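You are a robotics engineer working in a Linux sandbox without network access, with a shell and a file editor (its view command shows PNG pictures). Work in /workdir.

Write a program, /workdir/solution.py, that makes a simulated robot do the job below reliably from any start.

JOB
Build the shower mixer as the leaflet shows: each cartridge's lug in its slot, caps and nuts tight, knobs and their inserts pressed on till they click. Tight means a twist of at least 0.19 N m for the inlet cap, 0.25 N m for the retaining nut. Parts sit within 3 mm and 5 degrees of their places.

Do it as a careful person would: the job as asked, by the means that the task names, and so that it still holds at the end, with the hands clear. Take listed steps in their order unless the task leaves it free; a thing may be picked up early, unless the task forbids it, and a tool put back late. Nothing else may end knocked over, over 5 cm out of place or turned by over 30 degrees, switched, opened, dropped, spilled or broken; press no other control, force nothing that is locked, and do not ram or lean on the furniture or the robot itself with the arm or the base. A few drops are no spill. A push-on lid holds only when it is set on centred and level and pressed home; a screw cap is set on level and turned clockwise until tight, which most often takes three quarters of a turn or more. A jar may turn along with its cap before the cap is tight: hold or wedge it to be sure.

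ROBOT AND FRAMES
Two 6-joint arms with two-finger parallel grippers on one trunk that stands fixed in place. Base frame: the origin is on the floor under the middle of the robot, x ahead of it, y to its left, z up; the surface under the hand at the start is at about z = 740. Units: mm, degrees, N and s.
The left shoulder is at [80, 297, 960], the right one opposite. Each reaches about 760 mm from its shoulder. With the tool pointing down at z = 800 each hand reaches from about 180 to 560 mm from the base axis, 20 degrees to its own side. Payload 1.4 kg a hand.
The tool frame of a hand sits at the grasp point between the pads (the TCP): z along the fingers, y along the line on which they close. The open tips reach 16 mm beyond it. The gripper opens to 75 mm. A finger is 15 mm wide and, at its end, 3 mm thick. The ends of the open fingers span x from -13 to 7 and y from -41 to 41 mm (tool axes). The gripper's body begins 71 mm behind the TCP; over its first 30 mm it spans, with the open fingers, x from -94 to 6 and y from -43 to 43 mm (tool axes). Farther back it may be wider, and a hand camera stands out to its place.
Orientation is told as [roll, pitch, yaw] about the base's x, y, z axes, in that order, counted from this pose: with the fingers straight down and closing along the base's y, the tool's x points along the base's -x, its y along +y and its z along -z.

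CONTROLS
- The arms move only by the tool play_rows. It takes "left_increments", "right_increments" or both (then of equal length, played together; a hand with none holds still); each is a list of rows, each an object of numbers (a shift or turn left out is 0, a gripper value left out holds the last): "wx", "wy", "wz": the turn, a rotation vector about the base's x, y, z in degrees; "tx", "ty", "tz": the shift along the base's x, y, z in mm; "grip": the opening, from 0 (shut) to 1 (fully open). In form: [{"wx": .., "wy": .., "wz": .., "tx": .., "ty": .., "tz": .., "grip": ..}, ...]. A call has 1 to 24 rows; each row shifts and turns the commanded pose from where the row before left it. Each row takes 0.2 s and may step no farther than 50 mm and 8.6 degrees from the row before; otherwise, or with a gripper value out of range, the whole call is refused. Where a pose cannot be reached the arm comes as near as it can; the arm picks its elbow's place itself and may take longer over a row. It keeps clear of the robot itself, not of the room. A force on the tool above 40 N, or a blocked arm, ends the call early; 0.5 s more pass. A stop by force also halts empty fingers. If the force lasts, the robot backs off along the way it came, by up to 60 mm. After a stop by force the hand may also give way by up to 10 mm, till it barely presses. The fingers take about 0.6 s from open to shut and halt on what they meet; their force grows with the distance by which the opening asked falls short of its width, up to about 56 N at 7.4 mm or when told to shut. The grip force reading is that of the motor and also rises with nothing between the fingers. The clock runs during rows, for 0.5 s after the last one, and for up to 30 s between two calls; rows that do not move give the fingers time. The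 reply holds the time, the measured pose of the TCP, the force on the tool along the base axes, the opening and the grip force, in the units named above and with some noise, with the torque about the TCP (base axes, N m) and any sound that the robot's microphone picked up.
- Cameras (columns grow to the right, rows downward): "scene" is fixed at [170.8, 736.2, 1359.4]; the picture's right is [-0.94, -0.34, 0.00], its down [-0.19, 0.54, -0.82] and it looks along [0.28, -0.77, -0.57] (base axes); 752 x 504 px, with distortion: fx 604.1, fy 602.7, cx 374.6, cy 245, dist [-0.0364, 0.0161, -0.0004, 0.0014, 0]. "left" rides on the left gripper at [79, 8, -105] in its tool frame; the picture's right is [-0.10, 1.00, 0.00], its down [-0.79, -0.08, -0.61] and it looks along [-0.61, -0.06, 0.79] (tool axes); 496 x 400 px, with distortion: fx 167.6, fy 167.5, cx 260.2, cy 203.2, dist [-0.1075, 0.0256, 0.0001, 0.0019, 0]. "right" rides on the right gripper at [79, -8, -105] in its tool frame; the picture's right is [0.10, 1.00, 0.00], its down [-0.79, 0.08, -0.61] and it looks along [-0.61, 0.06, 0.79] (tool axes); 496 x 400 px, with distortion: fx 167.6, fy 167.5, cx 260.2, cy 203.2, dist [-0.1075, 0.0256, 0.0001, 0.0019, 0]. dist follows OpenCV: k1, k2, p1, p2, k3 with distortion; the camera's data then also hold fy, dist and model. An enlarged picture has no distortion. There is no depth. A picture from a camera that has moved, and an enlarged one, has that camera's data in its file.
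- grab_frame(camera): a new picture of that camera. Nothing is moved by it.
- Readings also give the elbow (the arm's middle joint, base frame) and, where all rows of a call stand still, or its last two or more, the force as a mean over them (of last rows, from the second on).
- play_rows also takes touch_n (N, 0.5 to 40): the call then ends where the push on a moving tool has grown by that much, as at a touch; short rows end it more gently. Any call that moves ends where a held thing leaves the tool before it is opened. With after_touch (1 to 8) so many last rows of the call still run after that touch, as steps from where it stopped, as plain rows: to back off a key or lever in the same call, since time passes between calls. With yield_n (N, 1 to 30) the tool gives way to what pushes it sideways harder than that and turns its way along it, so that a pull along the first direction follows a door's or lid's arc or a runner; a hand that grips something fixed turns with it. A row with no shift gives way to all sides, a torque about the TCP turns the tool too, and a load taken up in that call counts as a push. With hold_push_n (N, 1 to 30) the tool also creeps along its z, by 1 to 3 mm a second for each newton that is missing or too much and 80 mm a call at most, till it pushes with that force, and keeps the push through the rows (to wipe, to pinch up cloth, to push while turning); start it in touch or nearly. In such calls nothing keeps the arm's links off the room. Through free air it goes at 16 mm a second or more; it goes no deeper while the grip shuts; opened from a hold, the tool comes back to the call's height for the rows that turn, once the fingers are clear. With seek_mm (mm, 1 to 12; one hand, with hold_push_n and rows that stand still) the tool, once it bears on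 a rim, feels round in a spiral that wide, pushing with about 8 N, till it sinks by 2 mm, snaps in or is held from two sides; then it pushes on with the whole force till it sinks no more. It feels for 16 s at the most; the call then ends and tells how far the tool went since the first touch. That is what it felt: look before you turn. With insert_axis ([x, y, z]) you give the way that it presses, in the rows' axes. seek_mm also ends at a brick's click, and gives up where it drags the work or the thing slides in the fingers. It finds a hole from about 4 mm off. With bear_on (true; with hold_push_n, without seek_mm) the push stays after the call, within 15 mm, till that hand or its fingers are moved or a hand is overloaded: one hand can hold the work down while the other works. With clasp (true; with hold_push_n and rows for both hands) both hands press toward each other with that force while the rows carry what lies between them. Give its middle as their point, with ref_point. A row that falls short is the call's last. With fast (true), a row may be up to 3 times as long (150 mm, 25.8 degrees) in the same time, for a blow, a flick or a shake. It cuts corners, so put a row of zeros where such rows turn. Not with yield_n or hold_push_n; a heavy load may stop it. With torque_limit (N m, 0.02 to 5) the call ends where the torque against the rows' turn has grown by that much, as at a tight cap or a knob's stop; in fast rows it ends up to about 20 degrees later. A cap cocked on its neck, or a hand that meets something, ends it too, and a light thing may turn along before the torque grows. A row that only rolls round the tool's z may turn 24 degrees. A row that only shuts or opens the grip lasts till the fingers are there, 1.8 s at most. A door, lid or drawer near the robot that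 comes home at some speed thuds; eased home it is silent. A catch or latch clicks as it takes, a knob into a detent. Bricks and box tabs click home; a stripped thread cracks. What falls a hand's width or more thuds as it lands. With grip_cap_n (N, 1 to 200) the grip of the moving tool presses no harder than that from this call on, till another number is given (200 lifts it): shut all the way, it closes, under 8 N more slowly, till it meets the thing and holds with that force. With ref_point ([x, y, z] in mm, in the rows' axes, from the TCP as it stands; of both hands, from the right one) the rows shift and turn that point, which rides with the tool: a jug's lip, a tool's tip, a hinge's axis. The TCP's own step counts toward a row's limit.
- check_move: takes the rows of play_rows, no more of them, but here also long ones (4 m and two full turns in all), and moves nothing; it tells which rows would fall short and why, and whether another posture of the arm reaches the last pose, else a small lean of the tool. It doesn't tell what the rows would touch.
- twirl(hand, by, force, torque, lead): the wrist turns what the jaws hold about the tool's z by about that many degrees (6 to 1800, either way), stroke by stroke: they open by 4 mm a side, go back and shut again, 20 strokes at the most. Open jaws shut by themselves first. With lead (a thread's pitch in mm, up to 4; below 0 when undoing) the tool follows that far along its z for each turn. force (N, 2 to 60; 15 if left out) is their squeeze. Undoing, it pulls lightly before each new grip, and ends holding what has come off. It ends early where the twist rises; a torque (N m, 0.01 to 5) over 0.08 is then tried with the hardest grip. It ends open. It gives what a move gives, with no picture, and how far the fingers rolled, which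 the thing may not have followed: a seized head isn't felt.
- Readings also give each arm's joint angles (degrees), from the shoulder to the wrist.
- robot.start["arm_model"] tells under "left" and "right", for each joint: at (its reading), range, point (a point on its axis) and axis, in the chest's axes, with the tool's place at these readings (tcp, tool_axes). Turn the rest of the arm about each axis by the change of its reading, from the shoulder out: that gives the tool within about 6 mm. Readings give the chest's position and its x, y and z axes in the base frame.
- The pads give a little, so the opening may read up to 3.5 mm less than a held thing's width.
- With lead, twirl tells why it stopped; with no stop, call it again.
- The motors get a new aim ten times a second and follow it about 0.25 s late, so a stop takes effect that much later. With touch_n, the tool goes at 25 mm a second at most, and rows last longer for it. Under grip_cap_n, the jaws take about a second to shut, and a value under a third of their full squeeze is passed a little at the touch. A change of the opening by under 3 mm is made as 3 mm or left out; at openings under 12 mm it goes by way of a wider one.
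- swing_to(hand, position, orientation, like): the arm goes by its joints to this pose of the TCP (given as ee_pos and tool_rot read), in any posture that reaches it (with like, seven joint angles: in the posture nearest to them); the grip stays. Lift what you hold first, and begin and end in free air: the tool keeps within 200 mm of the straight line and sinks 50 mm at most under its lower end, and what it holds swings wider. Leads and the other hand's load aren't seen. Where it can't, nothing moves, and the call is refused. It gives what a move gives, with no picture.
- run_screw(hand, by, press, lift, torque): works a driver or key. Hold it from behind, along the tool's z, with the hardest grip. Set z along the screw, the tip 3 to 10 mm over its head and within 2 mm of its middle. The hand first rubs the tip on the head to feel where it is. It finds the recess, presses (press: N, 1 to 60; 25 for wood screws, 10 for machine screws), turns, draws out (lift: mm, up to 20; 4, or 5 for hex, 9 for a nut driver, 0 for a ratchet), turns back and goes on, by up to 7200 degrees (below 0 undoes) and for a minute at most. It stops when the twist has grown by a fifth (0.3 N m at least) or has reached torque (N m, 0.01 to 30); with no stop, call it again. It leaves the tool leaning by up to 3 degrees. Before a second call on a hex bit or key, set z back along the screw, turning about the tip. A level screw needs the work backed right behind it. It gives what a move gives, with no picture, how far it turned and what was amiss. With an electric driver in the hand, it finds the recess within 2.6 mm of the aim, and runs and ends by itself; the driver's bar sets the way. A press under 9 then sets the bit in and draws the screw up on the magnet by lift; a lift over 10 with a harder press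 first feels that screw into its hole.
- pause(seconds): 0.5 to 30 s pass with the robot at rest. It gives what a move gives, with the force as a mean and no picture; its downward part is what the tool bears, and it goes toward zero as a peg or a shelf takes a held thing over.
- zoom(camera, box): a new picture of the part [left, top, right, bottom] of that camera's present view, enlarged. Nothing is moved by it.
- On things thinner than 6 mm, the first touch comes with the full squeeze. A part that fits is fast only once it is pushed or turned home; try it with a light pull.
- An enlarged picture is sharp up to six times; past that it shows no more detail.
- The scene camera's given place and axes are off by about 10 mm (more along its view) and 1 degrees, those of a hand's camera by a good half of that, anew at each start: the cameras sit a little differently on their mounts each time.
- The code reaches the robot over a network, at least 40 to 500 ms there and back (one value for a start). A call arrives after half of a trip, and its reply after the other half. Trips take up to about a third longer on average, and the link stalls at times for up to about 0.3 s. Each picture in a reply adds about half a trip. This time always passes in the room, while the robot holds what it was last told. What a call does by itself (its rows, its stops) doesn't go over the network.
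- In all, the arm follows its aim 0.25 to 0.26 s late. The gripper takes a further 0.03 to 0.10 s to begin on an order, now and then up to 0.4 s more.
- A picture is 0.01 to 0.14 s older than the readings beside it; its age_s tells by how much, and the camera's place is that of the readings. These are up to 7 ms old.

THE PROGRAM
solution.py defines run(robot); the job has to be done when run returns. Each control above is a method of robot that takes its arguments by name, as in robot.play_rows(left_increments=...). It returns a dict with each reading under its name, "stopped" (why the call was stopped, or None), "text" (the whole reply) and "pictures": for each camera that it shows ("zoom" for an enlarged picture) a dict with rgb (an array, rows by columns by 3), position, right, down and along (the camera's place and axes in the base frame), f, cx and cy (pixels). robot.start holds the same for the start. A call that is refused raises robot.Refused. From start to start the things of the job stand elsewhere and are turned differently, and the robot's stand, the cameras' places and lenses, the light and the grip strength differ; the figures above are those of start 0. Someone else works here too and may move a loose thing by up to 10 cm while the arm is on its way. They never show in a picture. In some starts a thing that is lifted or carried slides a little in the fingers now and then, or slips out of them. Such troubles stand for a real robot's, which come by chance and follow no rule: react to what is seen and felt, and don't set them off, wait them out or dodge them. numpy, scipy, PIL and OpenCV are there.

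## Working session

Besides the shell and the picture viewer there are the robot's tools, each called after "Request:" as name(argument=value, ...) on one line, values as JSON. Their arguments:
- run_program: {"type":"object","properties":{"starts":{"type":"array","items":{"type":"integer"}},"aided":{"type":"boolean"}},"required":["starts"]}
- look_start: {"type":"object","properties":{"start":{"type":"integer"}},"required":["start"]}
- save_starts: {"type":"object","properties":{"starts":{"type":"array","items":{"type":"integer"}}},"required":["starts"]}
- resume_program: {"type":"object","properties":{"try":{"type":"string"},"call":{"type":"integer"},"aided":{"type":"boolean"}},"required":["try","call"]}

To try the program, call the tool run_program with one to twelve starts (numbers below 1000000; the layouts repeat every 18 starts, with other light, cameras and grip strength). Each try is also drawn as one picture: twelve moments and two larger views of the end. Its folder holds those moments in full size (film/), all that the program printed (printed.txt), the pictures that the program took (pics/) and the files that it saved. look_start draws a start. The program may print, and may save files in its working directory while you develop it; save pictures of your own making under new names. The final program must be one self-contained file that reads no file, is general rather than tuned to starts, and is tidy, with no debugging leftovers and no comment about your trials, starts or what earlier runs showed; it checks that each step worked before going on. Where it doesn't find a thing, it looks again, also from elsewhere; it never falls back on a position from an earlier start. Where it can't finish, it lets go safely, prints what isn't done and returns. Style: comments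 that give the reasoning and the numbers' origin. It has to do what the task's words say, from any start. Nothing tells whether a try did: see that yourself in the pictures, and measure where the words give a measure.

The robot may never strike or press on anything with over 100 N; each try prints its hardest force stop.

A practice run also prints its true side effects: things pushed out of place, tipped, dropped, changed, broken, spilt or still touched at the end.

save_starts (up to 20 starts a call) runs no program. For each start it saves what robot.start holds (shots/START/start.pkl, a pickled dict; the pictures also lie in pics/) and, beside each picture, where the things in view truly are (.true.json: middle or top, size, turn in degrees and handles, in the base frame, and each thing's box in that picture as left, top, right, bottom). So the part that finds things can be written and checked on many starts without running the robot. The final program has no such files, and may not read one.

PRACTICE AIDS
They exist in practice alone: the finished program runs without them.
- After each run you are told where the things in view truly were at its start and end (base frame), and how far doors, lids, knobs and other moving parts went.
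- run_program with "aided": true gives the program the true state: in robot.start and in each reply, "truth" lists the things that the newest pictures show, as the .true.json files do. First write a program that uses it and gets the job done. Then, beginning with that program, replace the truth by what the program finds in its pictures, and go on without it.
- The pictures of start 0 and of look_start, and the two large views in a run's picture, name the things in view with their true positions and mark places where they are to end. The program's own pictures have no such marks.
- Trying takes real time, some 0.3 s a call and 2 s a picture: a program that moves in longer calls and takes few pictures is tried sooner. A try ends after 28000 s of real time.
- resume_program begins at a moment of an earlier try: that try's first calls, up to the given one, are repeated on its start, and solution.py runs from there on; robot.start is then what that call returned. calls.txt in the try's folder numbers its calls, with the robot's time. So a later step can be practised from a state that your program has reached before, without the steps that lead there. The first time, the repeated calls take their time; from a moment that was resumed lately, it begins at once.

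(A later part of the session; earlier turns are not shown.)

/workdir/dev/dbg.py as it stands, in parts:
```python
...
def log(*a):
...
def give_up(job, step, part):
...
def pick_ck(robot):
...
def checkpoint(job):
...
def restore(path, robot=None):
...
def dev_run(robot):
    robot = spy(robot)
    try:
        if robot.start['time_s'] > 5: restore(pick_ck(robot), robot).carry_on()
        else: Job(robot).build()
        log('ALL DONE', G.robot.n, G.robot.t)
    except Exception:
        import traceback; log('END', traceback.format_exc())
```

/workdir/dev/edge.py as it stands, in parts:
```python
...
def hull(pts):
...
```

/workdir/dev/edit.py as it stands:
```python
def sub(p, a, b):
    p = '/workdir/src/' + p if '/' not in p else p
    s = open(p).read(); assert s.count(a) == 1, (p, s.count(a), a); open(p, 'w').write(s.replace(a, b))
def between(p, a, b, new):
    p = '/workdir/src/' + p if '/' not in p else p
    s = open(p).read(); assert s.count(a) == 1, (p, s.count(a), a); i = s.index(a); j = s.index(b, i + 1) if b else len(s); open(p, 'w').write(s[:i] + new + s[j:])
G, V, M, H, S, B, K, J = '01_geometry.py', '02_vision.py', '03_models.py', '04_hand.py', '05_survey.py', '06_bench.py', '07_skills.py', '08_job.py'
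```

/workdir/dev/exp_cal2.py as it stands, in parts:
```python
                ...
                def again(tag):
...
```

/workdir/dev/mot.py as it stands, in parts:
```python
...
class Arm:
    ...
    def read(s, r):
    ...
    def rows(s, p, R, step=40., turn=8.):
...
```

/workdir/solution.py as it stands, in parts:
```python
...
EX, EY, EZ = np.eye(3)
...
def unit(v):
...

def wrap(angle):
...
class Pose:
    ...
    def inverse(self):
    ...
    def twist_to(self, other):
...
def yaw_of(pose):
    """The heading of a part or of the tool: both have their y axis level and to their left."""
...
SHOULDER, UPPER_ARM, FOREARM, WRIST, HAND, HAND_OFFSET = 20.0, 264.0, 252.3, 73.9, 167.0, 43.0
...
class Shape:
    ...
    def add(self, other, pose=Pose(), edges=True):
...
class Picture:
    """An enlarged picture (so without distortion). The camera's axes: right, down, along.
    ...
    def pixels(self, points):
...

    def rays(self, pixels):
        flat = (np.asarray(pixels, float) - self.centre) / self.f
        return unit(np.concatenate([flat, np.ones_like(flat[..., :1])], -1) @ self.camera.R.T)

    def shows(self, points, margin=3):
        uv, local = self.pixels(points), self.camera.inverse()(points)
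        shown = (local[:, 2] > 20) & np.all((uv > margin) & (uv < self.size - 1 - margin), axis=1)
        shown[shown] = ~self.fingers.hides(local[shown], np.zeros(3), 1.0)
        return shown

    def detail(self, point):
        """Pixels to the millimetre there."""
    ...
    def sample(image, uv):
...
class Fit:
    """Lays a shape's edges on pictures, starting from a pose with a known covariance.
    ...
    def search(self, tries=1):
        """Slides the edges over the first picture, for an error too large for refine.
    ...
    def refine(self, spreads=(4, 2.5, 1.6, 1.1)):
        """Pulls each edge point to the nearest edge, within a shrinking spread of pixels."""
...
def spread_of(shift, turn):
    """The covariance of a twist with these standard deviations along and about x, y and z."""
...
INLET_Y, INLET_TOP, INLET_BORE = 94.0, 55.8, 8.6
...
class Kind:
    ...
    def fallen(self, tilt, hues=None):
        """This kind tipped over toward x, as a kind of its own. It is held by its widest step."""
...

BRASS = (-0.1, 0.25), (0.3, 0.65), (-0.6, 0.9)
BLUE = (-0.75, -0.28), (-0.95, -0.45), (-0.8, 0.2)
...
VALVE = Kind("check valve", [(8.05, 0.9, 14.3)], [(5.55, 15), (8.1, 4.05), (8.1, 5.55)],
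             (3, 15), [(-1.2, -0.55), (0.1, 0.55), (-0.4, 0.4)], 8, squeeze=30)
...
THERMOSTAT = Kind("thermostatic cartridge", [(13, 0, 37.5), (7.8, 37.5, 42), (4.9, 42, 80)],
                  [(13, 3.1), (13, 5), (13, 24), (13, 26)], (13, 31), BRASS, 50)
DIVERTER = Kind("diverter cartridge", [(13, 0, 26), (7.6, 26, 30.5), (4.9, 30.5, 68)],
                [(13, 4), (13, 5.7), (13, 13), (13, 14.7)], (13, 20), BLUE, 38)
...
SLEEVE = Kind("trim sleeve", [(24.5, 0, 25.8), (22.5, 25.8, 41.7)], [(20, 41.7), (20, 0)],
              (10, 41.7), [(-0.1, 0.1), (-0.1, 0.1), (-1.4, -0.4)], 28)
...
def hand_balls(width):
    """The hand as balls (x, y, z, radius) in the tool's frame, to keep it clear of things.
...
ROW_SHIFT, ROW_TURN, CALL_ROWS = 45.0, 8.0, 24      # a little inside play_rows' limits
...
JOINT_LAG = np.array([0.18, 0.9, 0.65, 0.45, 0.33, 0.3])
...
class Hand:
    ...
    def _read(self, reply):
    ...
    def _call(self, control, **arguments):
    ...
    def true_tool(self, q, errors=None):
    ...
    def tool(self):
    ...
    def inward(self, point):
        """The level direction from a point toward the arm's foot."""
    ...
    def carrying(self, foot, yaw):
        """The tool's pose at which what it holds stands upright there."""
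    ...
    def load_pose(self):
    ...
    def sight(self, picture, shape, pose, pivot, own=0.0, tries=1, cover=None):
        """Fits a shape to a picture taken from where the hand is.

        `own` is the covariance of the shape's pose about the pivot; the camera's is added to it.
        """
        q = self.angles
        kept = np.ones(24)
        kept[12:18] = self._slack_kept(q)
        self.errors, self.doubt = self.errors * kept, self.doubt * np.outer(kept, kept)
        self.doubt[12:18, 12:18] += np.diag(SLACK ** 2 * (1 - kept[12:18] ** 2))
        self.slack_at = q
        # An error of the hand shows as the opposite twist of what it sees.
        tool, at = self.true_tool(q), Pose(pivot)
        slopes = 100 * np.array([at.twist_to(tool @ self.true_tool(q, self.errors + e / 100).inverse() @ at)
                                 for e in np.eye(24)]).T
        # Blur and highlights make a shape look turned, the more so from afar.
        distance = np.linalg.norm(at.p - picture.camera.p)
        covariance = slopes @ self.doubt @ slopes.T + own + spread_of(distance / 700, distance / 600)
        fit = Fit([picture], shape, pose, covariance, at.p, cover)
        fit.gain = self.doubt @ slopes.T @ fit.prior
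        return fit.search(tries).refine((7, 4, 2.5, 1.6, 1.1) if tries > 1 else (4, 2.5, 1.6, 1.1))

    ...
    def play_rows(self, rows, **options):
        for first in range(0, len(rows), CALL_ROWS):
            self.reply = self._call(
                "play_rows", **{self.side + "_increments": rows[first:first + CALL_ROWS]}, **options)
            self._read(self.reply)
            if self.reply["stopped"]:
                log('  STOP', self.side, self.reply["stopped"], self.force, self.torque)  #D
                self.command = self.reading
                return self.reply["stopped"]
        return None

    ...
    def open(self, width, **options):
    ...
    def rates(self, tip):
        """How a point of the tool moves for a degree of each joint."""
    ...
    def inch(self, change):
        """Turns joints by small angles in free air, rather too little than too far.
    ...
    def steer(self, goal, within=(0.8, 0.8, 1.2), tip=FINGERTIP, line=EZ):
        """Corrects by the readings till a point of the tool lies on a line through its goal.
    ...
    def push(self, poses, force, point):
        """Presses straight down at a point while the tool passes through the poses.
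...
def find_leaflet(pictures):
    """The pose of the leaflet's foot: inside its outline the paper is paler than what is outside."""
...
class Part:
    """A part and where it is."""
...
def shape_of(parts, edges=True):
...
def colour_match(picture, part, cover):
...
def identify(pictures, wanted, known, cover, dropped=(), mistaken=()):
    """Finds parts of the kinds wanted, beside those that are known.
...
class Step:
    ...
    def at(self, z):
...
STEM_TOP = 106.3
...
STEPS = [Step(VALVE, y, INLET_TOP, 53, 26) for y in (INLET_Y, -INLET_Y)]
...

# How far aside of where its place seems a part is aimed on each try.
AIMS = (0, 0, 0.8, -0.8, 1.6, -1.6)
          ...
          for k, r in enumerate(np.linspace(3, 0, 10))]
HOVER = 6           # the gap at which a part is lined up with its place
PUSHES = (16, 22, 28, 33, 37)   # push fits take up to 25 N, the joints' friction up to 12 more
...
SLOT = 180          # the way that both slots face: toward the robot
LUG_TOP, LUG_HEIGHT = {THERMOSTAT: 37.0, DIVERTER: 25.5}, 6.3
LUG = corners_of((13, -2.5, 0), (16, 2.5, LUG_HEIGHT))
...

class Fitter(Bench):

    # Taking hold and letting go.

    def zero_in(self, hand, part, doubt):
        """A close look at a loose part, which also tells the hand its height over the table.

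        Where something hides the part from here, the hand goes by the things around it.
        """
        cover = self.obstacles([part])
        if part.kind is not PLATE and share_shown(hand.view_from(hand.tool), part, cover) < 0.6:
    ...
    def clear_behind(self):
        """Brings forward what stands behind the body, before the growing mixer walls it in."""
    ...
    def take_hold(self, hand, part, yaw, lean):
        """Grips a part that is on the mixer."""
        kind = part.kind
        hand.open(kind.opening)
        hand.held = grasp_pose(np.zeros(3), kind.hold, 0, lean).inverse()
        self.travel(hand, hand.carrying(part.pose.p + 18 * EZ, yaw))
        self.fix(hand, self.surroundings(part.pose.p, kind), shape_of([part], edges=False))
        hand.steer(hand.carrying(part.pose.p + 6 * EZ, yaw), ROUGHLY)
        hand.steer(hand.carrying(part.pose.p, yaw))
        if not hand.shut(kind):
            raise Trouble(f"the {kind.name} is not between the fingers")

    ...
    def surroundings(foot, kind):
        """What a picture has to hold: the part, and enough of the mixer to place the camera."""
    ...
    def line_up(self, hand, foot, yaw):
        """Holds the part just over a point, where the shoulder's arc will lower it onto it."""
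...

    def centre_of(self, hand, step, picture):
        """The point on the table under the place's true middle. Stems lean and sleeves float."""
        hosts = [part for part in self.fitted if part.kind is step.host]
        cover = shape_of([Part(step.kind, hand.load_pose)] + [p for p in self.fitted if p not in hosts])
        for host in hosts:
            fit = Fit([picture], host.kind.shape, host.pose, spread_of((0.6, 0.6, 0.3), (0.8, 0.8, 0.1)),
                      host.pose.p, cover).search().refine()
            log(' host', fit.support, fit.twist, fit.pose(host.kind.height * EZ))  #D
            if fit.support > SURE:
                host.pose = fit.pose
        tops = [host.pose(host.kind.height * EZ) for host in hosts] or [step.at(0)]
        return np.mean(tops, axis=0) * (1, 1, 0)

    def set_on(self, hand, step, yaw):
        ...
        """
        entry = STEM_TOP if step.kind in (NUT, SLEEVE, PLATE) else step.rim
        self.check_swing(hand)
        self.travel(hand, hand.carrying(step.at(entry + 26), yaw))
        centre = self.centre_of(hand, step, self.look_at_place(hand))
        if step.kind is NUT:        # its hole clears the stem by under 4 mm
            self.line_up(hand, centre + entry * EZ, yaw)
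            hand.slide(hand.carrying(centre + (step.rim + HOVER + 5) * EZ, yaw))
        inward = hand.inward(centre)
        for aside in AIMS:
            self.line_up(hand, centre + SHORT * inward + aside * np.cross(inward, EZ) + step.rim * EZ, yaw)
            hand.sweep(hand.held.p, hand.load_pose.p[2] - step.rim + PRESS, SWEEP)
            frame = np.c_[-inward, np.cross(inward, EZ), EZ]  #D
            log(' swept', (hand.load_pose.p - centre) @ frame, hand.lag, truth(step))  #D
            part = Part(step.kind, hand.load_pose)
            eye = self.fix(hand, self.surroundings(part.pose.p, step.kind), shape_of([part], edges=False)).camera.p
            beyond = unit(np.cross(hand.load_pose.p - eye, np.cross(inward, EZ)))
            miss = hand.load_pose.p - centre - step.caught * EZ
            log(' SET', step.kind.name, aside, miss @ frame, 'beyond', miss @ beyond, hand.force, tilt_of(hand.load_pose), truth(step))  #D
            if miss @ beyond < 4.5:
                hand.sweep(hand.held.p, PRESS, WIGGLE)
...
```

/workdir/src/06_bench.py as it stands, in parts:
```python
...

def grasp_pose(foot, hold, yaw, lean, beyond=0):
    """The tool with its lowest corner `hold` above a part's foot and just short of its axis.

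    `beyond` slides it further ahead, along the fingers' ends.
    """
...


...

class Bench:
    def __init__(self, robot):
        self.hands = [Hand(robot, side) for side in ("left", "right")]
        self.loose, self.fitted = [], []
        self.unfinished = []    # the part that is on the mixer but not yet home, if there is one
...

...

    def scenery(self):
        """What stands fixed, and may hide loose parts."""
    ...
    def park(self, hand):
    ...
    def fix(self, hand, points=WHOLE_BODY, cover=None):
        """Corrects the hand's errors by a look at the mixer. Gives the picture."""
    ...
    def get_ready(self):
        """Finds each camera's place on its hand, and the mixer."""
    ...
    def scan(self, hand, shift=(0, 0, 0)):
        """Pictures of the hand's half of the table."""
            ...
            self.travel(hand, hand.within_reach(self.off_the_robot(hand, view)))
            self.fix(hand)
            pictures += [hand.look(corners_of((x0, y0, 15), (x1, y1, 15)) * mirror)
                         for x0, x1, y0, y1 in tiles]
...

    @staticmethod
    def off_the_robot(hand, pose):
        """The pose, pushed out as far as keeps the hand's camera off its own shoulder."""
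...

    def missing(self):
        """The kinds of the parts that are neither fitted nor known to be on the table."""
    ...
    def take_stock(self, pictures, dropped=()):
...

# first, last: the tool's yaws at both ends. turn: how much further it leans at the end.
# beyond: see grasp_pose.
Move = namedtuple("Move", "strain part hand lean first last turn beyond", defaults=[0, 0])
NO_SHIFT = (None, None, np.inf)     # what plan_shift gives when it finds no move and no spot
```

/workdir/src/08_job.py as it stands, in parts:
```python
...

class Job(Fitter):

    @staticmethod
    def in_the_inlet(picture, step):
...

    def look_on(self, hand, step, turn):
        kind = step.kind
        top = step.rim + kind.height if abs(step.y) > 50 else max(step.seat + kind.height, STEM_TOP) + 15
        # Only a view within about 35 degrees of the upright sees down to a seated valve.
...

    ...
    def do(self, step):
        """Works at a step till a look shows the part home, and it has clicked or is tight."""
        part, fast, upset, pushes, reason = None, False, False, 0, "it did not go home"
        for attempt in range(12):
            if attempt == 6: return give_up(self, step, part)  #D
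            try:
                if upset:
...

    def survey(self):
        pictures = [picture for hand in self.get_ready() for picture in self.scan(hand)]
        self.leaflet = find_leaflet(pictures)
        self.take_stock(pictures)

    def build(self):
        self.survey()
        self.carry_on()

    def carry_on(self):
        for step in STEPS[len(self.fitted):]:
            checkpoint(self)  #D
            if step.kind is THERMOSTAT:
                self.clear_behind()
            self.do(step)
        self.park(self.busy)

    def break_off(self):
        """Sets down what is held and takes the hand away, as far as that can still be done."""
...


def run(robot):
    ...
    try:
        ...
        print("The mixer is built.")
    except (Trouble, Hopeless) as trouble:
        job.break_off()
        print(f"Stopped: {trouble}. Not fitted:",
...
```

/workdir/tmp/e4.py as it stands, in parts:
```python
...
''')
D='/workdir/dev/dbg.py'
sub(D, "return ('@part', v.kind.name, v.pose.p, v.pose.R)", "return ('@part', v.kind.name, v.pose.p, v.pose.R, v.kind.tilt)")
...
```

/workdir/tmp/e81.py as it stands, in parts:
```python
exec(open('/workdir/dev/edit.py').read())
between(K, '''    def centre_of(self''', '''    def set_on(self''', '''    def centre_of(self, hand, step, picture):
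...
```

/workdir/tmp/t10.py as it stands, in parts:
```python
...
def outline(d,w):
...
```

```bash
cd /workdir; cat src/01_geometry.py src/05_survey.py; cat dev/build.sh; cat dev/ov.sh
```

```text
import copy
import itertools
import re
from collections import namedtuple
from contextlib import suppress

import cv2
import numpy as np
from scipy.spatial import ConvexHull
from scipy.spatial.transform import Rotation

# ---------------------------------------------------------------------------------------------
# Geometry. Lengths are in mm, angles in degrees.
# ---------------------------------------------------------------------------------------------

EX, EY, EZ = np.eye(3)
TOOL_DOWN = np.diag([-1.0, 1.0, -1.0])      # the tool's axes at roll = pitch = yaw = 0


def unit(v):
    return v / (np.linalg.norm(v, axis=-1, keepdims=True) + 1e-12)


def wrap(angle):
    return (angle + 180.0) % 360.0 - 180.0


def rot(vector):
    """The matrix of a rotation vector."""
    return cv2.Rodrigues(np.radians(np.asarray(vector, float)))[0]


def rot_vector(matrix):
    return Rotation.from_matrix(matrix).as_rotvec(degrees=True)


def rot_between(a, b):
    """The shortest rotation that takes the direction a to b."""
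    axis = np.cross(a, b)
    return rot(unit(axis) * np.degrees(np.arctan2(np.linalg.norm(axis), a @ b)))


def tool_axes(yaw, lean):
    """The tool heading toward `yaw`, its fingers `lean` ahead of straight down, closing level."""
    return rot(yaw * EZ) @ rot(-lean * EY) @ TOOL_DOWN


class Pose:
    """A rigid placement: a @ b chains two, and calling one maps points."""

    def __init__(self, p=(0, 0, 0), R=None):
        self.p = np.array(p, float)
        self.R = np.eye(3) if R is None else R

    def __matmul__(self, other):
        return Pose(self(other.p), self.R @ other.R)

    def __call__(self, points):
        return np.asarray(points, float) @ self.R.T + self.p

    def inverse(self):
        return Pose(-self.p @ self.R, self.R.T)

    def shifted(self, shift):
        return Pose(self.p + shift, self.R)

    def moved(self, twist, pivot=None):
        """Turned by twist[3:] about the pivot (its own origin if none), shifted by twist[:3]."""
        pivot = self.p if pivot is None else pivot
        turn = rot(twist[3:])
        return Pose(pivot + turn @ (self.p - pivot) + twist[:3], turn @ self.R)

    def twist_to(self, other):
        return np.r_[other.p - self.p, rot_vector(other.R @ self.R.T)]


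def upright(p, yaw=0.0):
    return Pose(p, rot(yaw * EZ))


def yaw_of(pose):
    """The heading of a part or of the tool: both have their y axis level and to their left."""
    return np.degrees(np.arctan2(-pose.R[0, 1], pose.R[1, 1]))


def tilt_of(pose):
    return np.degrees(np.arccos(np.clip(pose.R[2, 2], -1, 1)))


def circle(radius, z):
    angles = np.arange(16)[:, None] * np.pi / 8
    return radius * (np.cos(angles) * EX + np.sin(angles) * EY) + z * EZ


def corners_of(low, high):
    return np.array(list(itertools.product(*zip(low, high))), float)


# The arm, from robot.start["arm_model"]: the first axis stands at FOOT, the shoulder lies 20 mm
# out from it, then come upper arm, forearm, the link to the wrist's centre, and the hand, whose
# TCP lies 43 mm beside the last axis. The elbow reads 13.76 when it is straight.
FOOT = {"left": np.array([60.0, 300.0, 960.0]), "right": np.array([60.0, -300.0, 960.0])}
SHOULDER, UPPER_ARM, FOREARM, WRIST, HAND, HAND_OFFSET = 20.0, 264.0, 252.3, 73.9, 167.0, 43.0
ELBOW_STRAIGHT = 13.76


def arm_angles(side, pose):
    """The six joint angles that put the tool at a base-frame pose, or stretch it toward there."""
    x, z = pose.R[:, 0], pose.R[:, 2]
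    centre = pose.p - HAND * z - HAND_OFFSET * x - FOOT[side]
    azimuth = np.arctan2(centre[1], centre[0])
    out = np.array([np.cos(azimuth), np.sin(azimuth), 0.0])
    pitch = np.arctan2(z @ out, -z[2])
    r = centre @ out - WRIST * np.sin(pitch) - SHOULDER
    h = centre[2] + WRIST * np.cos(pitch)
    cos_bend = (r * r + h * h - UPPER_ARM ** 2 - FOREARM ** 2) / (2 * UPPER_ARM * FOREARM)
    bend = np.arccos(np.clip(cos_bend, -1, 1))
    upper = np.arctan2(r, h) - np.arctan2(FOREARM * np.sin(bend), UPPER_ARM + FOREARM * np.cos(bend))
    swing = np.arcsin(z[1] * out[0] - z[0] * out[1])
    ahead = np.cos(pitch) * out + np.sin(pitch) * EZ
    spin = np.arctan2(np.cross(ahead, x) @ z, -ahead @ x)
    angles = np.degrees([azimuth, upper, bend, np.pi - pitch - upper - bend, swing, spin])
    return angles + ELBOW_STRAIGHT * np.array([0, 0, 1, -1, 0, 0])


def arm_chain(side, q):
    """A point on each joint's axis, the axes, and the tool's pose, for the joint angles q."""
    heading = rot(q[0] * EZ)
    across = heading[:, 1]
    slope = q[1] + q[2] - ELBOW_STRAIGHT
    shoulder = FOOT[side] + SHOULDER * heading[:, 0]
    elbow = shoulder + UPPER_ARM * rot(q[1] * across)[:, 2]
    wrist = elbow + FOREARM * rot(slope * across)[:, 2]
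    R = rot((slope + q[3] + ELBOW_STRAIGHT - 180) * across) @ heading @ TOOL_DOWN
    centre, fifth = wrist + WRIST * R[:, 2], -R[:, 0]
    R = rot(q[4] * fifth) @ R
    sixth = -R[:, 2]
    R = rot(q[5] * sixth) @ R
    return (np.array([FOOT[side], shoulder, elbow, wrist, centre, centre]),
            np.array([EZ, across, across, across, fifth, sixth]),
            Pose(centre + HAND * R[:, 2] + HAND_OFFSET * R[:, 0], R))


# ---------------------------------------------------------------------------------------------
# Finding the body and the loose parts.
# ---------------------------------------------------------------------------------------------

def guess_body(picture):
    """The body's rough pose: a row of brass on a bare board, a red cap and a blue cap before it."""
    tints = picture.tints() - np.median(picture.tints(), axis=(0, 1))
    brass = np.clip(tints[..., 1] / 0.5, 0, 1)
    red = np.clip((tints[..., 0] - np.maximum(tints[..., 1], 0)) / 0.5, 0, 1)
    blue = np.clip(-tints[..., 0] / 0.5, 0, 1)
    brass, red, blue = (cv2.GaussianBlur(m, (0, 0), picture.f / 150) for m in (brass, red, blue))
    signs = [(brass, 1, [(0, y, 40) for y in np.linspace(-INLET_Y, INLET_Y, 11)]),
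             (brass, -1, [(-40, y, 15) for y in (-60, 0, 60)] + [(0, -128, 15), (0, 128, 15)]),
             (red, 0.7, [PIPE_CAP]), (blue, 0.7, [PIPE_CAP * (1, -1, 1)])]
    grid = np.mgrid[400:700:4, -300:300:4, 0:1].reshape(3, -1).T
    best = (-np.inf, None)
    # The readings are still uncorrected here, so the height is in doubt too.
    for yaw, height in itertools.product(range(-24, 25, 4), (-30, 0, 30)):
        pose = Pose(height * EZ, rot(yaw * EZ))
        score = sum(weight * picture.sample(image, picture.pixels(pose(points)[:, None] + grid)).mean(0)
                    for image, weight, points in signs)
        if score.max() > best[0]:
            best = (score.max(), pose.shifted(grid[score.argmax()]))
    score, pose = best
    ray = pose(30 * EZ) - picture.camera.p
    return score, pose.shifted(-ray * pose.p[2] / ray[2])


def find_body(hand):
    """Makes the body's frame the hand's frame. Tells whether the body was found."""
    picture = hand.look(corners_of((460, -240, 30), (620, 200, 30)))
    score, pose = guess_body(picture)
    if score < 0.7:
        return False
    hand.stand = pose.inverse() @ hand.stand
    body = body_shape()
    for tries in (5, 1):
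        picture = hand.look(WHOLE_BODY)
        fit = hand.sight(picture, body, Pose(), 35 * EZ, tries=tries)
        hand.learn(fit)
    log('body', score, pose.p, fit.support)  #D
    return fit.support > 0.4


def find_leaflet(pictures):
    """The pose of the leaflet's foot: inside its outline the paper is paler than what is outside."""
    up = unit(LEAFLET_TOP)
    outline = [(y * EY, up) for y in range(-195, 196, 15)]
    outline += [(side * LEAFLET_HALF * EY + k * up, -side * EY)
                for side in (1, -1) for k in range(10, 70, 5)]
    points, inward = map(np.array, zip(*outline))
    shifts = np.mgrid[77:138:3, -120:121:3, 0:1].reshape(3, -1).T
    best = (-np.inf, None)
    for yaw in range(-10, 11, 2):
        inside, outside = (upright(np.zeros(3), yaw)(points + way * inward)[:, None] + shifts
                           for way in (3, -3))
        scores = np.zeros(len(shifts))
        for picture in pictures:
            paler = (picture.tints_at(inside) - picture.tints_at(outside)) @ (-1, -1, 1)
            shown = np.all(np.abs(picture.pixels(inside) - picture.size / 2) < picture.size / 2, -1)
            scores += (np.clip(paler, -0.3, 0.3) * shown).sum(0)
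        if scores.max() > best[0]:
            best = (scores.max(), upright(shifts[scores.argmax()], yaw))
    log('leaflet', best[0], best[1].p, yaw_of(best[1]))  #D
    return best[1]


class Part:
    """A part and where it is."""

    def __init__(self, kind, pose):
        self.kind, self.pose = kind, pose

    def box(self, margin=0.0):
        """The corners of a box round it, to aim a picture at."""
        half = np.array([30, 116] if self.kind is PLATE else [self.kind.radius] * 2) + margin
        return self.pose(corners_of(np.r_[-half, 0], np.r_[half, self.kind.height]))


def shape_of(parts, edges=True):
    shape = Shape()
    for part in parts:
        shape.add(part.kind.shape, part.pose, edges)
    return shape


def on_foot(pose, z=0.0):
    """The pose, set exactly upright on the table, or on what is z high."""
    return upright(np.r_[pose.p[:2], z], yaw_of(pose))


def doubt_of(kind, shift, settled):
    """The covariance of a resting part's pose, if its place is in doubt by `shift`."""
    turn = settled if kind.round else min(np.degrees(shift / kind.radius), 10)
    return spread_of((shift, shift, settled), (settled, settled, turn))


SURE = 0.42     # a part's own edges rate 0.5 to 0.8; knots, shadows and other parts mostly less


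def share_shown(picture, part, cover):
    eye = picture.camera.p
    points = part.pose(part.kind.shape.edges(part.pose.inverse()(eye), 3)[0])
    return np.mean(picture.shows(points) & ~cover.hides(points, eye))


def in_view(picture, part, cover):
    """Whether enough of the part shows, and finely enough, to judge it."""
    return (share_shown(picture, part, cover) > (0.45 if part.kind is PLATE else 0.7)
            and picture.detail(part.pose.p) > 1.0)


def colour_match(picture, part, cover):
    eye, kind = picture.camera.p, part.kind
    points = part.pose(kind.patch[~kind.shape.hides(kind.patch, part.pose.inverse()(eye))])
    points = points[picture.shows(points) & ~cover.hides(points, eye)]
    if kind is PLATE or len(points) == 0:
        return float(kind is PLATE)
    return kind.likeness(np.median(picture.tints_at(points), axis=0))


def rate(picture, part, cover, doubt=2.0):
    """How sure it is that the part stands about there, by edges and colour, and just where."""
    fit = Fit([picture], part.kind.shape, part.pose, doubt_of(part.kind, doubt, 0.5),
              part.pose.p, cover).search().refine((2.5, 1.6, 1.1))
    sure = fit.support * colour_match(picture, Part(part.kind, fit.pose), cover)
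    return sure, on_foot(fit.pose, part.pose.p[2])


def likely_spots(picture, kind, shape, cover, ledges=(), yaws=(0,)):
    """The poses at which the shape's edges show best, the colour being right, best first.

    They are on the table, or on one of the `ledges`: low things, each a shape and its height.
    """
    cell, eye, found = 30, picture.camera.p, []
    centres = np.mgrid[-270:190:cell, -390:331:cell, 0:1].reshape(3, -1).T.astype(float)
    shifts = np.mgrid[-cell / 2:cell / 2:1.5, -cell / 2:cell / 2:1.5, 0:1].reshape(3, -1).T
    size = min(kind.proper.widest[0], kind.height / 2)
    for centre in centres[picture.shows(centres + kind.height / 2 * EZ, -30)]:
        spots = centre + shifts
        for ledge, height in ledges:
            spots[ledge.distance(spots + EZ) < 0, 2] = height
        spots = spots[on_table(spots) & (cover.distance(spots + size * EZ) > size - 1)]
        for pose in (upright(centre, yaw) for yaw in yaws if len(spots) and picture.detail(centre) > 1):
            patch = kind.patch @ pose.R.T
            tints = picture.tints_at(spots + patch[np.argmax(patch @ (eye - centre))])
            fitting = spots[kind.likeness(tints) > 0.3]
            if len(fitting):
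                points, tangents = shape.edges(pose.inverse()(eye), 4)
                scores = picture.place_scores(pose(points), tangents @ pose.R.T, fitting - centre)
                found.append((scores.max(), Pose(fitting[scores.argmax()], pose.R)))
    poses = []
    for score, pose in sorted(found, key=lambda entry: -entry[0]):
        if (score > 0.25 and len(poses) < 5 and not any(alike(pose, other, 12) for other in poses)
                and not cover.hides(pose([kind.height * EZ]), eye)[0]):
            poses.append(pose)
    return poses


def alike(pose, other, distance):
    return np.linalg.norm(pose.p - other.p) < distance and abs(wrap(yaw_of(pose) - yaw_of(other))) < 25


def likely_poses(picture, kind, cover, ledges):
    if kind.round:
        return likely_spots(picture, kind, kind.shape, cover, ledges)[:3]
    if kind is not PLATE:
        return likely_spots(picture, kind, kind.shape, cover, ledges, range(0, 360, 15))
    # Find one of the plate's holes, then turn the plate about it till the rest fits too.
    hole = Shape()
    hole.circles.append((PLATE.height * EZ, EZ, PLATE.shape.circles[0][2]))
    points, tangents = PLATE.shape.edges(1e4 * EZ, 6)
    best = []
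    for spot in likely_spots(picture, PLATE, hole, cover)[:2]:
        poses = [upright(spot.p, yaw) @ Pose(SEAT_Y * EY) for yaw in np.arange(0, 360, 1.5)]
        scores = [picture.place_scores(pose(points), tangents @ pose.R.T, np.zeros((1, 3)))[0]
                  for pose in poses]
        best.append(poses[int(np.argmax(scores))])
    return best


def identify(pictures, wanted, known, cover, dropped=(), mistaken=()):
    """Finds parts of the kinds wanted, beside those that are known.

    Kinds that were `dropped` may lie any way up. What was `mistaken` before is passed over.

    A template also fits pieces of other things, but seldom from two sides. So each candidate is
    rated in all pictures that show it, and of two rivals the one that explains more edges wins.
    """
    ledges = [(shape_of([part]), PLATE.height) for part in known if part.kind is PLATE]
    ledges += [(BOARD, BOARD_TOP)] if dropped else []
    kinds = [way for kind in dict.fromkeys(wanted)
             for way in [kind] + (kind.falls if kind in dropped else [])]
    rated = []
    for picture, kind in itertools.product(pictures, kinds):
        for pose in likely_poses(picture, kind, cover, ledges):
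            part = Part(kind, pose)
            if (any(other.kind is kind and alike(other.pose, pose, 5) for _, other, _ in rated)
                    or any(other.kind is kind and alike(other.pose, pose, 20) for other in mistaken)
                    or not in_view(picture, part, cover)):
                continue
            sure, part.pose = rate(picture, part, cover)
            if sure > SURE:
                views = [(view.detail(pose.p) ** 2, rate(view, part, cover, 3)[0])
                         for view in pictures if view is not picture and in_view(view, part, cover)]
                weights, rates = zip((picture.detail(pose.p) ** 2, sure), *views)
                sure = np.average(rates, weights=weights)
                length = len(kind.shape.edges(pose.inverse()(picture.camera.p), 2)[0])
                rated.append(((sure - SURE + 0.08) * np.sqrt(length), part, picture.camera.p))
                part.sure = sure  #D
    identify.rated = rated  #D
    chosen, wanted = [], list(wanted)
    for evidence, part, eye in sorted(rated, key=lambda entry: -entry[0]):
        kind, others = part.kind, shape_of(known + chosen)
        middle = kind.hull.mean(0)
        inside = np.vstack([middle + share * (kind.hull - middle) for share in (0.1, 0.4, 0.7)])
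        if (evidence > 0 and kind.proper in wanted and others.distance(part.pose(inside)).min() > 0
                and not others.hides(part.pose([kind.patch.mean(0)]), eye)[0]):
            chosen.append(part)
            wanted.remove(kind.proper)
    return chosen


#!/bin/bash
# dev build: build.sh [checkpoints...]; final build: build.sh final. EXP=name adds dev/exp_name.py
cd /workdir
if [ "$1" = final ]; then cat src/0*.py | grep -v '#D$' > solution.py
else cat src/0*.py dev/dbg.py > solution.py; [ -n "$EXP" ] && cat dev/exp_$EXP.py >> solution.py
  r=""; for a in "$@"; do r="$r /workdir/$a"; done; echo "RESUME = '$r'" >> solution.py; fi
python3 -m py_compile solution.py && echo built
#!/bin/bash
for r in runs/$1_*; do echo "## $r"; grep -a -E 'GIVE UP|CRASH|TROUBLE|ALL DONE|leant|MOVED|^END|Hopeless|missing \[.+\]|LEVEL|CLEAR|UNSTEER|anew|SHIFT' $r/log.txt | grep -v '  STOP' | cut -c1-${W:-150}; done
```

```bash
cd /workdir; dev/build.sh final; awk 'length>100 {print FILENAME":"FNR": "length": "$0}' src/0*.py | grep -v '#D$' | cut -c1-170; python3 - <<'E'
import ast,re,collections
s=open('/workdir/solution.py').read(); t=ast.parse(s)
names=set()
for n in ast.walk(t):
    if isinstance(n,(ast.FunctionDef,ast.ClassDef)): names.add(n.name)
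    if isinstance(n,ast.Name) and isinstance(n.ctx,ast.Store): names.add(n.id)
    if isinstance(n,ast.Attribute) and isinstance(n.ctx,ast.Store): names.add(n.attr)
    if isinstance(n,ast.arg): names.add(n.arg)
loads=collections.Counter()
for n in ast.walk(t):
    if isinstance(n,ast.Name) and isinstance(n.ctx,ast.Load): loads[n.id]+=1
    if isinstance(n,ast.Attribute) and isinstance(n.ctx,ast.Load): loads[n.attr]+=1
print([n for n in names if not loads[n]])
# unused locals / args per function
for f in ast.walk(t):
    if isinstance(f,ast.FunctionDef):
        st={n.id for n in ast.walk(f) if isinstance(n,ast.Name) and isinstance(n.ctx,ast.Store)}|{a.arg for a in f.args.args}
        ld={n.id for n in ast.walk(f) if isinstance(n,ast.Name) and isinstance(n.ctx,ast.Load)}
        u=st-ld-{'_'}
        if u: print(f.name,u)
E
python3 -m pyflakes solution.py 2>&1 | head; wc solution.py
```

```text
built
src/01_geometry.py:118: 101:     upper = np.arctan2(r, h) - np.arctan2(FOREARM * np.sin(bend), UPPER_ARM + FOREARM * np.cos(bend))
src/03_models.py:73: 104:         kind.radius, kind.height = np.linalg.norm(kind.hull[:, :2], axis=1).max(), kind.hull[:, 2].max()
src/03_models.py:74: 101:         kind.width, kind.hold = 2 * radius, max(2.5, rest(middle * EZ)[2] - (3 if kind.round else 9))
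src/03_models.py:133: 102: VALVE.falls = [VALVE.fallen(tilt, [(-0.2, -0.05)] * 2) for tilt in (90, 180)]     # its flank is white
src/04_hand.py:57: 101:         """The joints may be off by degrees, but together leave the fingertips within millimetres."""
src/04_hand.py:215: 108:         slopes = 100 * np.array([at.twist_to(tool @ self.true_tool(q, self.errors + e / 100).inverse() @ at)
src/04_hand.py:219: 101:         covariance = slopes @ self.doubt @ slopes.T + own + spread_of(distance / 700, distance / 600)
src/04_hand.py:225: 101:         """Takes over the share of a fit's twist that is the hand's error. Gives the shape's pose."""
src/04_hand.py:252: 101:                 "play_rows", **{self.side + "_increments": rows[first:first + CALL_ROWS]}, **options)
src/04_hand.py:288: 101:             if np.linalg.norm(twist[3:]) > 60:      # the shortest turn might pass the wrist's limits
src/04_hand.py:312: 107:         return 10 * np.array([self.true_tool(q + e / 10)(tip) - self.true_tool(q)(tip) for e in np.eye(6)])
src/04_hand.py:321: 102:         ahead = np.where(way, way * np.maximum(way * lag, 0.8 * JOINT_LAG) + 0.85 * change, 0.3 * lag)
src/04_hand.py:353: 104:                 self.inch(np.r_[arm * (np.abs(arm) * np.linalg.norm(rates[:3], axis=1) > 0.9), 0, 0, 0])
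src/04_hand.py:392: 113:         just the torque that this force and its friction ask of it. The force is taken off again within the call,
src/05_survey.py:20: 104:         score = sum(weight * picture.sample(image, picture.pixels(pose(points)[:, None] + grid)).mean(0)
src/05_survey.py:46: 101:     """The pose of the leaflet's foot: inside its outline the paper is paler than what is outside."""
src/05_survey.py:144: 104:         for pose in (upright(centre, yaw) for yaw in yaws if len(spots) and picture.detail(centre) > 1):
src/05_survey.py:161: 103:     return np.linalg.norm(pose.p - other.p) < distance and abs(wrap(yaw_of(pose) - yaw_of(other))) < 25
src/06_bench.py:109: 101:             fit = hand.sight(picture, self.mixer(), Pose(), points.mean(0), tries=tries, cover=cover)
src/06_bench.py:167: 102:         found = identify(pictures, self.missing(), self.loose, self.scenery(), dropped, self.mistaken)
src/06_bench.py:318: 102:         balls = np.vstack([hand_balls(kind.opening), [(-94, y, -71, 12) for y in range(-40, 41, 20)]])
src/07_skills.py:253: 117:             if part in self.loose and x > 40 and abs(y) < 175 and part.kind is not THERMOSTAT and not part.kind.tilt:
src/07_skills.py:291: 106:         picture = self.fix(hand, self.surroundings(part.pose.p, part.kind), shape_of([part], edges=False))
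src/07_skills.py:302: 105:             hand.steer(hand.carrying(foot + HOVER * arc / arc[2], yaw), (1.2, 0.35, 2), hand.held.p, arc)
src/07_skills.py:318: 105:             fit = Fit([picture], host.kind.shape, host.pose, spread_of((0.6, 0.6, 0.3), (0.8, 0.8, 0.1)),
src/07_skills.py:343: 107:             self.line_up(hand, centre + SHORT * inward + aside * np.cross(inward, EZ) + step.rim * EZ, yaw)
src/07_skills.py:348: 115:             eye = self.fix(hand, self.surroundings(part.pose.p, step.kind), shape_of([part], edges=False)).camera.p
src/07_skills.py:391: 102:             hand.push([hand.carrying(centre + height * EZ, yaw) for height in heights], force, centre)
src/08_job.py:33: 105:         top = step.rim + kind.height if abs(step.y) > 50 else max(step.seat + kind.height, STEM_TOP) + 15
src/08_job.py:53: 104:             colour = 1 if kind in (THERMOSTAT, DIVERTER, SLEEVE) else colour_match(picture, part, mixer)
['__call__', '__matmul__', '_', 'attempt', 'run', 'rot_between', 'rays']
rise {'self'}
__init__ {'self'}
lower {'self'}
press {'self'}
swing {'self'}
do {'attempt'}
python3.13: No module named pyflakes
  2330  14456 117008 solution.py
```

```bash
cd /workdir; cat > tmp/e82.py <<'E'
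exec(open('/workdir/dev/edit.py').read())
# geometry
sub(G, 'import copy\n', '''"""Builds the shower mixer from its loose parts, in the order of the leaflet.

The arms' readings are off by centimetres, while the parts fit to a millimetre or less. So the
hand cameras lay the known outline of the mixer, and of the part in the fingers, on a picture
before every fine move, and what error is left is taken up by feel: a part is set down just short
of its place and dragged over it till it drops in. A step counts as done only when a look shows
the part home and, for caps, nuts, knobs and inserts, it has been tightened or pressed.
"""

import copy
''')
between(G, 'def rot_between', 'def tool_axes', '')
sub(G, '''    upper = np.arctan2(r, h) - np.arctan2(FOREARM * np.sin(bend), UPPER_ARM + FOREARM * np.cos(bend))
''', '''    upper = (np.arctan2(r, h)
             - np.arctan2(FOREARM * np.sin(bend), UPPER_ARM + FOREARM * np.cos(bend)))
''')
between(V, '    def rays(self', '    def shows(', '')
# models
sub(M, '''        kind.radius, kind.height = np.linalg.norm(kind.hull[:, :2], axis=1).max(), kind.hull[:, 2].max()
        kind.width, kind.hold = 2 * radius, max(2.5, rest(middle * EZ)[2] - (3 if kind.round else 9))
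''', '''        kind.radius = np.linalg.norm(kind.hull[:, :2], axis=1).max()
        kind.width, kind.height = 2 * radius, kind.hull[:, 2].max()
        kind.hold = max(2.5, rest(middle * EZ)[2] - (3 if kind.round else 9))
''')
sub(M, '''VALVE.falls = [VALVE.fallen(tilt, [(-0.2, -0.05)] * 2) for tilt in (90, 180)]     # its flank is white
''', '''VALVE.falls = [VALVE.fallen(tilt, [(-0.2, -0.05)] * 2) for tilt in (90, 180)]   # a white flank
''')
sub(M, '''BRASS = (-0.1, 0.25)''', '''# Ranges of the three tints (see Picture.tints), wide enough for lit and shaded faces.
BRASS = (-0.1, 0.25)''')
# hand
sub(H, '"""The joints may be off by degrees, but together leave the fingertips within millimetres."""',
       '"""Each joint may be off by degrees, but together they move the fingertips by only 7 mm."""')
sub(H, '''        slopes = 100 * np.array([at.twist_to(tool @ self.true_tool(q, self.errors + e / 100).inverse() @ at)
                                 for e in np.eye(24)]).T
''', '''        others = [self.true_tool(q, self.errors + e / 100) for e in np.eye(24)]
        slopes = 100 * np.array([at.twist_to(tool @ other.inverse() @ at) for other in others]).T
''')
sub(H, '''        covariance = slopes @ self.doubt @ slopes.T + own + spread_of(distance / 700, distance / 600)
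        fit = Fit([picture], shape, pose, covariance, at.p, cover)
''', '''        blur = spread_of(distance / 700, distance / 600)
        fit = Fit([picture], shape, pose, slopes @ self.doubt @ slopes.T + own + blur, at.p, cover)
''')
sub(H, '''"""Takes over the share of a fit's twist that is the hand's error. Gives the shape's pose."""''',
       '''"""Takes the hand's share out of a fit's twist. Gives the shape's pose."""''')
sub(H, '''            self.reply = self._call(
                "play_rows", **{self.side + "_increments": rows[first:first + CALL_ROWS]}, **options)
            self._read(self.reply)
            if self.reply["stopped"]:
                log('  STOP', self.side, self.reply["stopped"], self.force, self.torque)  #D
                self.command = self.reading
                return self.reply["stopped"]
''', '''            increments = {self.side + "_increments": rows[first:first + CALL_ROWS]}
            reply = self._call("play_rows", **increments, **options)
            self.reply = reply  #D
            self._read(reply)
            if reply["stopped"]:
                log('  STOP', self.side, reply["stopped"], self.force, self.torque)  #D
                self.command = self.reading
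                return reply["stopped"]
''')
sub(H, "> 60:      # the shortest turn might pass the wrist's limits", "> 60:  # the shortest turn might pass the wrist's limits")
sub(H, '''        q = self.angles
        return 10 * np.array([self.true_tool(q + e / 10)(tip) - self.true_tool(q)(tip) for e in np.eye(6)])
''', '''        q, here = self.angles, self.tool(tip)
        return 10 * np.array([self.true_tool(q + e / 10)(tip) - here for e in np.eye(6)])
''')
sub(H, '''        ahead = np.where(way, way * np.maximum(way * lag, 0.8 * JOINT_LAG) + 0.85 * change, 0.3 * lag)
''', '''        wound = way * np.maximum(way * lag, 0.8 * JOINT_LAG)
        ahead = np.where(way, wound + 0.85 * change, 0.3 * lag)
''')
sub(H, '''                self.inch(np.r_[arm * (np.abs(arm) * np.linalg.norm(rates[:3], axis=1) > 0.9), 0, 0, 0])
''', '''                worthwhile = np.abs(arm) * np.linalg.norm(rates[:3], axis=1) > 0.9
                self.inch(np.r_[arm * worthwhile, 0, 0, 0])
''')
sub(H, '''        just the torque that this force and its friction ask of it. The force is taken off again within the call,
        since an arm that ends a call short of its command counts as blocked.
''', '''        just the torque that this force and its friction ask of it. The force is taken off again
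        within the call, since an arm that ends a call short of its command counts as blocked.
''')
# survey
sub(S, '''        score = sum(weight * picture.sample(image, picture.pixels(pose(points)[:, None] + grid)).mean(0)
                    for image, weight, points in signs)
''', '''        score = sum(weight * picture.sample(image, picture.pixels(pose(points)[:, None] + grid))
                    .mean(0) for image, weight, points in signs)
''')
sub(S, '''"""The pose of the leaflet's foot: inside its outline the paper is paler than what is outside."""''',
       '''"""The pose of the leaflet's foot. Its paper is paler than what lies outside its outline."""''')
sub(S, '''        for pose in (upright(centre, yaw) for yaw in yaws if len(spots) and picture.detail(centre) > 1):
''', '''        if len(spots) == 0 or picture.detail(centre) <= 1:
            continue
        for pose in (upright(centre, yaw) for yaw in yaws):
''')
sub(S, '''    return np.linalg.norm(pose.p - other.p) < distance and abs(wrap(yaw_of(pose) - yaw_of(other))) < 25
''', '''    return (np.linalg.norm(pose.p - other.p) < distance
            and abs(wrap(yaw_of(pose) - yaw_of(other))) < 25)
''')
# bench
sub(B, "points.mean(0), tries=tries, cover=cover)", "points.mean(0), 0.0, tries, cover)")
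sub(B, '''        found = identify(pictures, self.missing(), self.loose, self.scenery(), dropped, self.mistaken)
        self.loose += found
''', '''        found = identify(pictures, self.missing(), self.loose, self.scenery(),
                         dropped, self.mistaken)
        self.loose += found
''')
sub(B, '''        balls = np.vstack([hand_balls(kind.opening), [(-94, y, -71, 12) for y in range(-40, 41, 20)]])
''', '''        edge = [(-94, y, -71, 12) for y in range(-40, 41, 20)]
        balls = np.vstack([hand_balls(kind.opening), edge])
''')
sub(B, '''            self.fix(hand)
            pictures +=''', '''            with suppress(Trouble):     # what earlier looks taught is good enough to search by
                self.fix(hand)
            pictures +=''')
between(B, '''

# first, last: the tool's yaws''', None, '\n\n')
sub(B, '''

def grasp_pose(''', '''
# A way to take a part somewhere. first, last: the tool's yaws at both ends. turn: how much further
# it leans at the end. beyond: see grasp_pose. strain: see Bench.strain; infinite if there is none.
Move = namedtuple("Move", "strain part hand lean first last turn beyond", defaults=[0, 0])
NO_SHIFT = (None, None, np.inf)     # what plan_shift gives when it finds no move and no spot


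def grasp_pose(''')
sub(B, '''class Bench:
''', '''class Bench:
    """The two hands, and what is known of the things on the table."""

''')
# skills
between(K, "# How far aside of where its place seems", "HOVER = 6", '''ROUGHLY = (2, 2, 2.5)   # the errors allowed on the way to a place: out, aside and in height
# How far aside of where its place seems a part is aimed on each try. Pictures tell that to 0.4 mm.
AIMS = (0, 0, 0.8, -0.8, 1.6, -1.6)
# They tell its distance only to 1.2 mm, so it is set down twice that much short. The command
# goes on 5 mm below the touch, which on these soft joints presses with a few newtons.
SHORT, PRESS = 2.5, 5
# The path (outward, aside, down) that then drags it over its place: out, back with a weave and a
# growing push, and to the middle again. The tool trails it by about 4 mm.
SWEEP = [(out, 0, 0) for out in np.linspace(1.5, 9, 6)]
SWEEP += [(9 - 1.5 * k, 2.5 * np.sin(k * np.pi / 2), 0.8 * k) for k in range(1, 9)]
SWEEP += [(out, 0, 6.4) for out in (-1, 1, 3, 5)]
# A closing spiral, which works a part that has caught on one side on into its place.
WIGGLE = [(r * np.cos(k * np.pi / 2), r * np.sin(k * np.pi / 2), 0)
          for k, r in enumerate(np.linspace(3, 0, 10))]
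''')
sub(K, '''LUG_TOP, LUG_HEIGHT =''', '''# The cartridges' lugs: their tops over the foot, their height, and one's corners from the axis.
LUG_TOP, LUG_HEIGHT =''')
sub(K, '''class Fitter(Bench):
''', '''class Fitter(Bench):
    """The skills with which a part is fetched, set on, pressed or turned."""
''')
sub(K, '''            if part in self.loose and x > 40 and abs(y) < 175 and part.kind is not THERMOSTAT and not part.kind.tilt:
''', '''            behind = x > 40 and abs(y) < 175
            if behind and part in self.loose and part.kind is not THERMOSTAT and not part.kind.tilt:
''')
sub(K, '''    @staticmethod
    def check_swing(hand):''', '''    def fix_beside(self, hand, part):
        """Corrects the hand by a look at the mixer round a part, whose own edges are left out."""
        cover = shape_of([part], edges=False)
        return self.fix(hand, self.surroundings(part.pose.p, part.kind), cover)

    @staticmethod
    def check_swing(hand):''')
sub(K, "        self.fix(hand, self.surroundings(part.pose.p, kind), shape_of([part], edges=False))\n", "        self.fix_beside(hand, part)\n")
sub(K, "        picture = self.fix(hand, self.surroundings(part.pose.p, part.kind), shape_of([part], edges=False))\n", "        picture = self.fix_beside(hand, part)\n")
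sub(K, '''            hand.steer(hand.carrying(foot + HOVER * arc / arc[2], yaw), (1.2, 0.35, 2), hand.held.p, arc)
''', '''            goal = hand.carrying(foot + HOVER * arc / arc[2], yaw)
            hand.steer(goal, (1.2, 0.35, 2), hand.held.p, arc)
''')
sub(K, '''            fit = Fit([picture], host.kind.shape, host.pose, spread_of((0.6, 0.6, 0.3), (0.8, 0.8, 0.1)),
                      host.pose.p, cover).search().refine()
''', '''            play = spread_of((0.6, 0.6, 0.3), (0.8, 0.8, 0.1))
            fit = Fit([picture], host.kind.shape, host.pose, play, host.pose.p, cover)
            fit.search().refine()
''')
sub(K, "    def centre_of(self, hand, step, picture):", "    def centre_of(self, hand, step, picture):")
sub(K, '''        inward = hand.inward(centre)
        for aside in AIMS:
            self.line_up(hand, centre + SHORT * inward + aside * np.cross(inward, EZ) + step.rim * EZ, yaw)
''', '''        inward = hand.inward(centre)
        across = np.cross(inward, EZ)
        for aside in AIMS:
            self.line_up(hand, centre + SHORT * inward + aside * across + step.rim * EZ, yaw)
''')
sub(K, '''            part = Part(step.kind, hand.load_pose)
            eye = self.fix(hand, self.surroundings(part.pose.p, step.kind), shape_of([part], edges=False)).camera.p
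            beyond = unit(np.cross(hand.load_pose.p - eye, np.cross(inward, EZ)))
''', '''            eye = self.fix_beside(hand, Part(step.kind, hand.load_pose)).camera.p
            # Across the line of sight, a part that is in lies under 1.5 mm beyond and above the
            # point where it has caught; one that has slid over its place, about 5 mm.
            beyond = unit(np.cross(hand.load_pose.p - eye, across))
''')
sub(K, '''            hand.push([hand.carrying(centre + height * EZ, yaw) for height in heights], force, centre)
''', '''            poses = [hand.carrying(centre + height * EZ, yaw) for height in heights]
            hand.push(poses, force, centre)
''')
# job
sub(J, '''        top = step.rim + kind.height if abs(step.y) > 50 else max(step.seat + kind.height, STEM_TOP) + 15
''', '''        top = max(step.seat + kind.height, STEM_TOP) + 15
        if abs(step.y) == INLET_Y:
            top = step.rim + kind.height
''')
sub(J, '''            colour = 1 if kind in (THERMOSTAT, DIVERTER, SLEEVE) else colour_match(picture, part, mixer)
''', '''            hidden = kind in (THERMOSTAT, DIVERTER, SLEEVE)     # their patches of colour are
            colour = 1 if hidden else colour_match(picture, part, mixer)
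''')
sub(J, '''class Job(Fitter):
''', '''class Job(Fitter):
    """The leaflet's steps, each checked by a look and repeated or mended till it is right."""
''')
sub(J, '''    def look_on(self, hand, step, turn):
''', '''    def look_on(self, hand, step, turn):
        """One look at a place, from `turn` degrees aside. Gives the part that is seen there."""
''')
sub(J, '''        for attempt in range(12):
            if attempt == 6: return give_up(self, step, part)  #D
''', '''        for _ in range(12):
            if _ == 8: return give_up(self, step, part)  #D
''')
between(J, '''    def survey(self):''', '''    def break_off(self):''', '''    def survey(self):
        """Finds the body, the leaflet and the loose parts."""
        pictures = [picture for hand in self.get_ready() for picture in self.scan(hand)]
        self.leaflet = find_leaflet(pictures)
        self.take_stock(pictures)

    def build(self):
        self.survey()
        for step in STEPS:
            if step in STEPS[:len(self.fitted)]: continue  #D
            checkpoint(self)  #D
            if step.kind is THERMOSTAT:
                self.clear_behind()
            self.do(step)
        self.park(self.busy)

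''')
between(J, '''    except (Trouble, Hopeless) as trouble:
        job.break_off()''', None, '''    except Exception as trouble:    # whatever it was, the hands are to end empty and clear
        job.break_off()
        left = ", ".join(step.kind.name for step in STEPS[len(job.fitted):])
        print(f"Stopped: {trouble}. Not fitted: {left or 'nothing'}.")
''')
sub('/workdir/dev/dbg.py', "restore(pick_ck(robot), robot).carry_on()", "job = restore(pick_ck(robot), robot); job.survey = lambda: None; job.build()")
E
python3 tmp/e82.py; dev/build.sh final; awk 'length>100 {print FNR": "length": "$0}' solution.py; grep -n "hidden = kind" -A2 src/08_job.py; tail -c 300 src/06_bench.py | cat -A | tail -5; grep -n -i -E "trial|run [0-9]|start [0-9]|earlier|tried|debug|log\(" solution.py
```

```text
built
57:            hidden = kind in (THERMOSTAT, DIVERTER, SLEEVE)     # their patches of colour are
58-            colour = 1 if hidden else colour_match(picture, part, mixer)
59-            if fit.support * colour > best[0]:
        if len(best) == 1:$
            raise Trouble(f"no hand has room to turn the {part.kind.name}")$
        return best[1:]$
$
$
299:            logs = np.log(cv2.GaussianBlur(np.float32(self.rgb), (0, 0), 0.8) + 10)
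1293:# The tool's yaws that are tried, from straight out: to hold a standing part, and a fallen one.
1427:            with suppress(Trouble):     # what earlier looks taught is good enough to search by
```

```bash
cd /workdir; python3 - <<'E'
exec(open('/workdir/dev/edit.py').read())
sub(J, '''            hidden = kind in (THERMOSTAT, DIVERTER, SLEEVE)     # their patches of colour are
''', '''            # A cartridge's patch of colour is down in its bore, a sleeve's behind the stem.
            hidden = kind in (THERMOSTAT, DIVERTER, SLEEVE)
''')
E
dev/build.sh
```

```text
built
```

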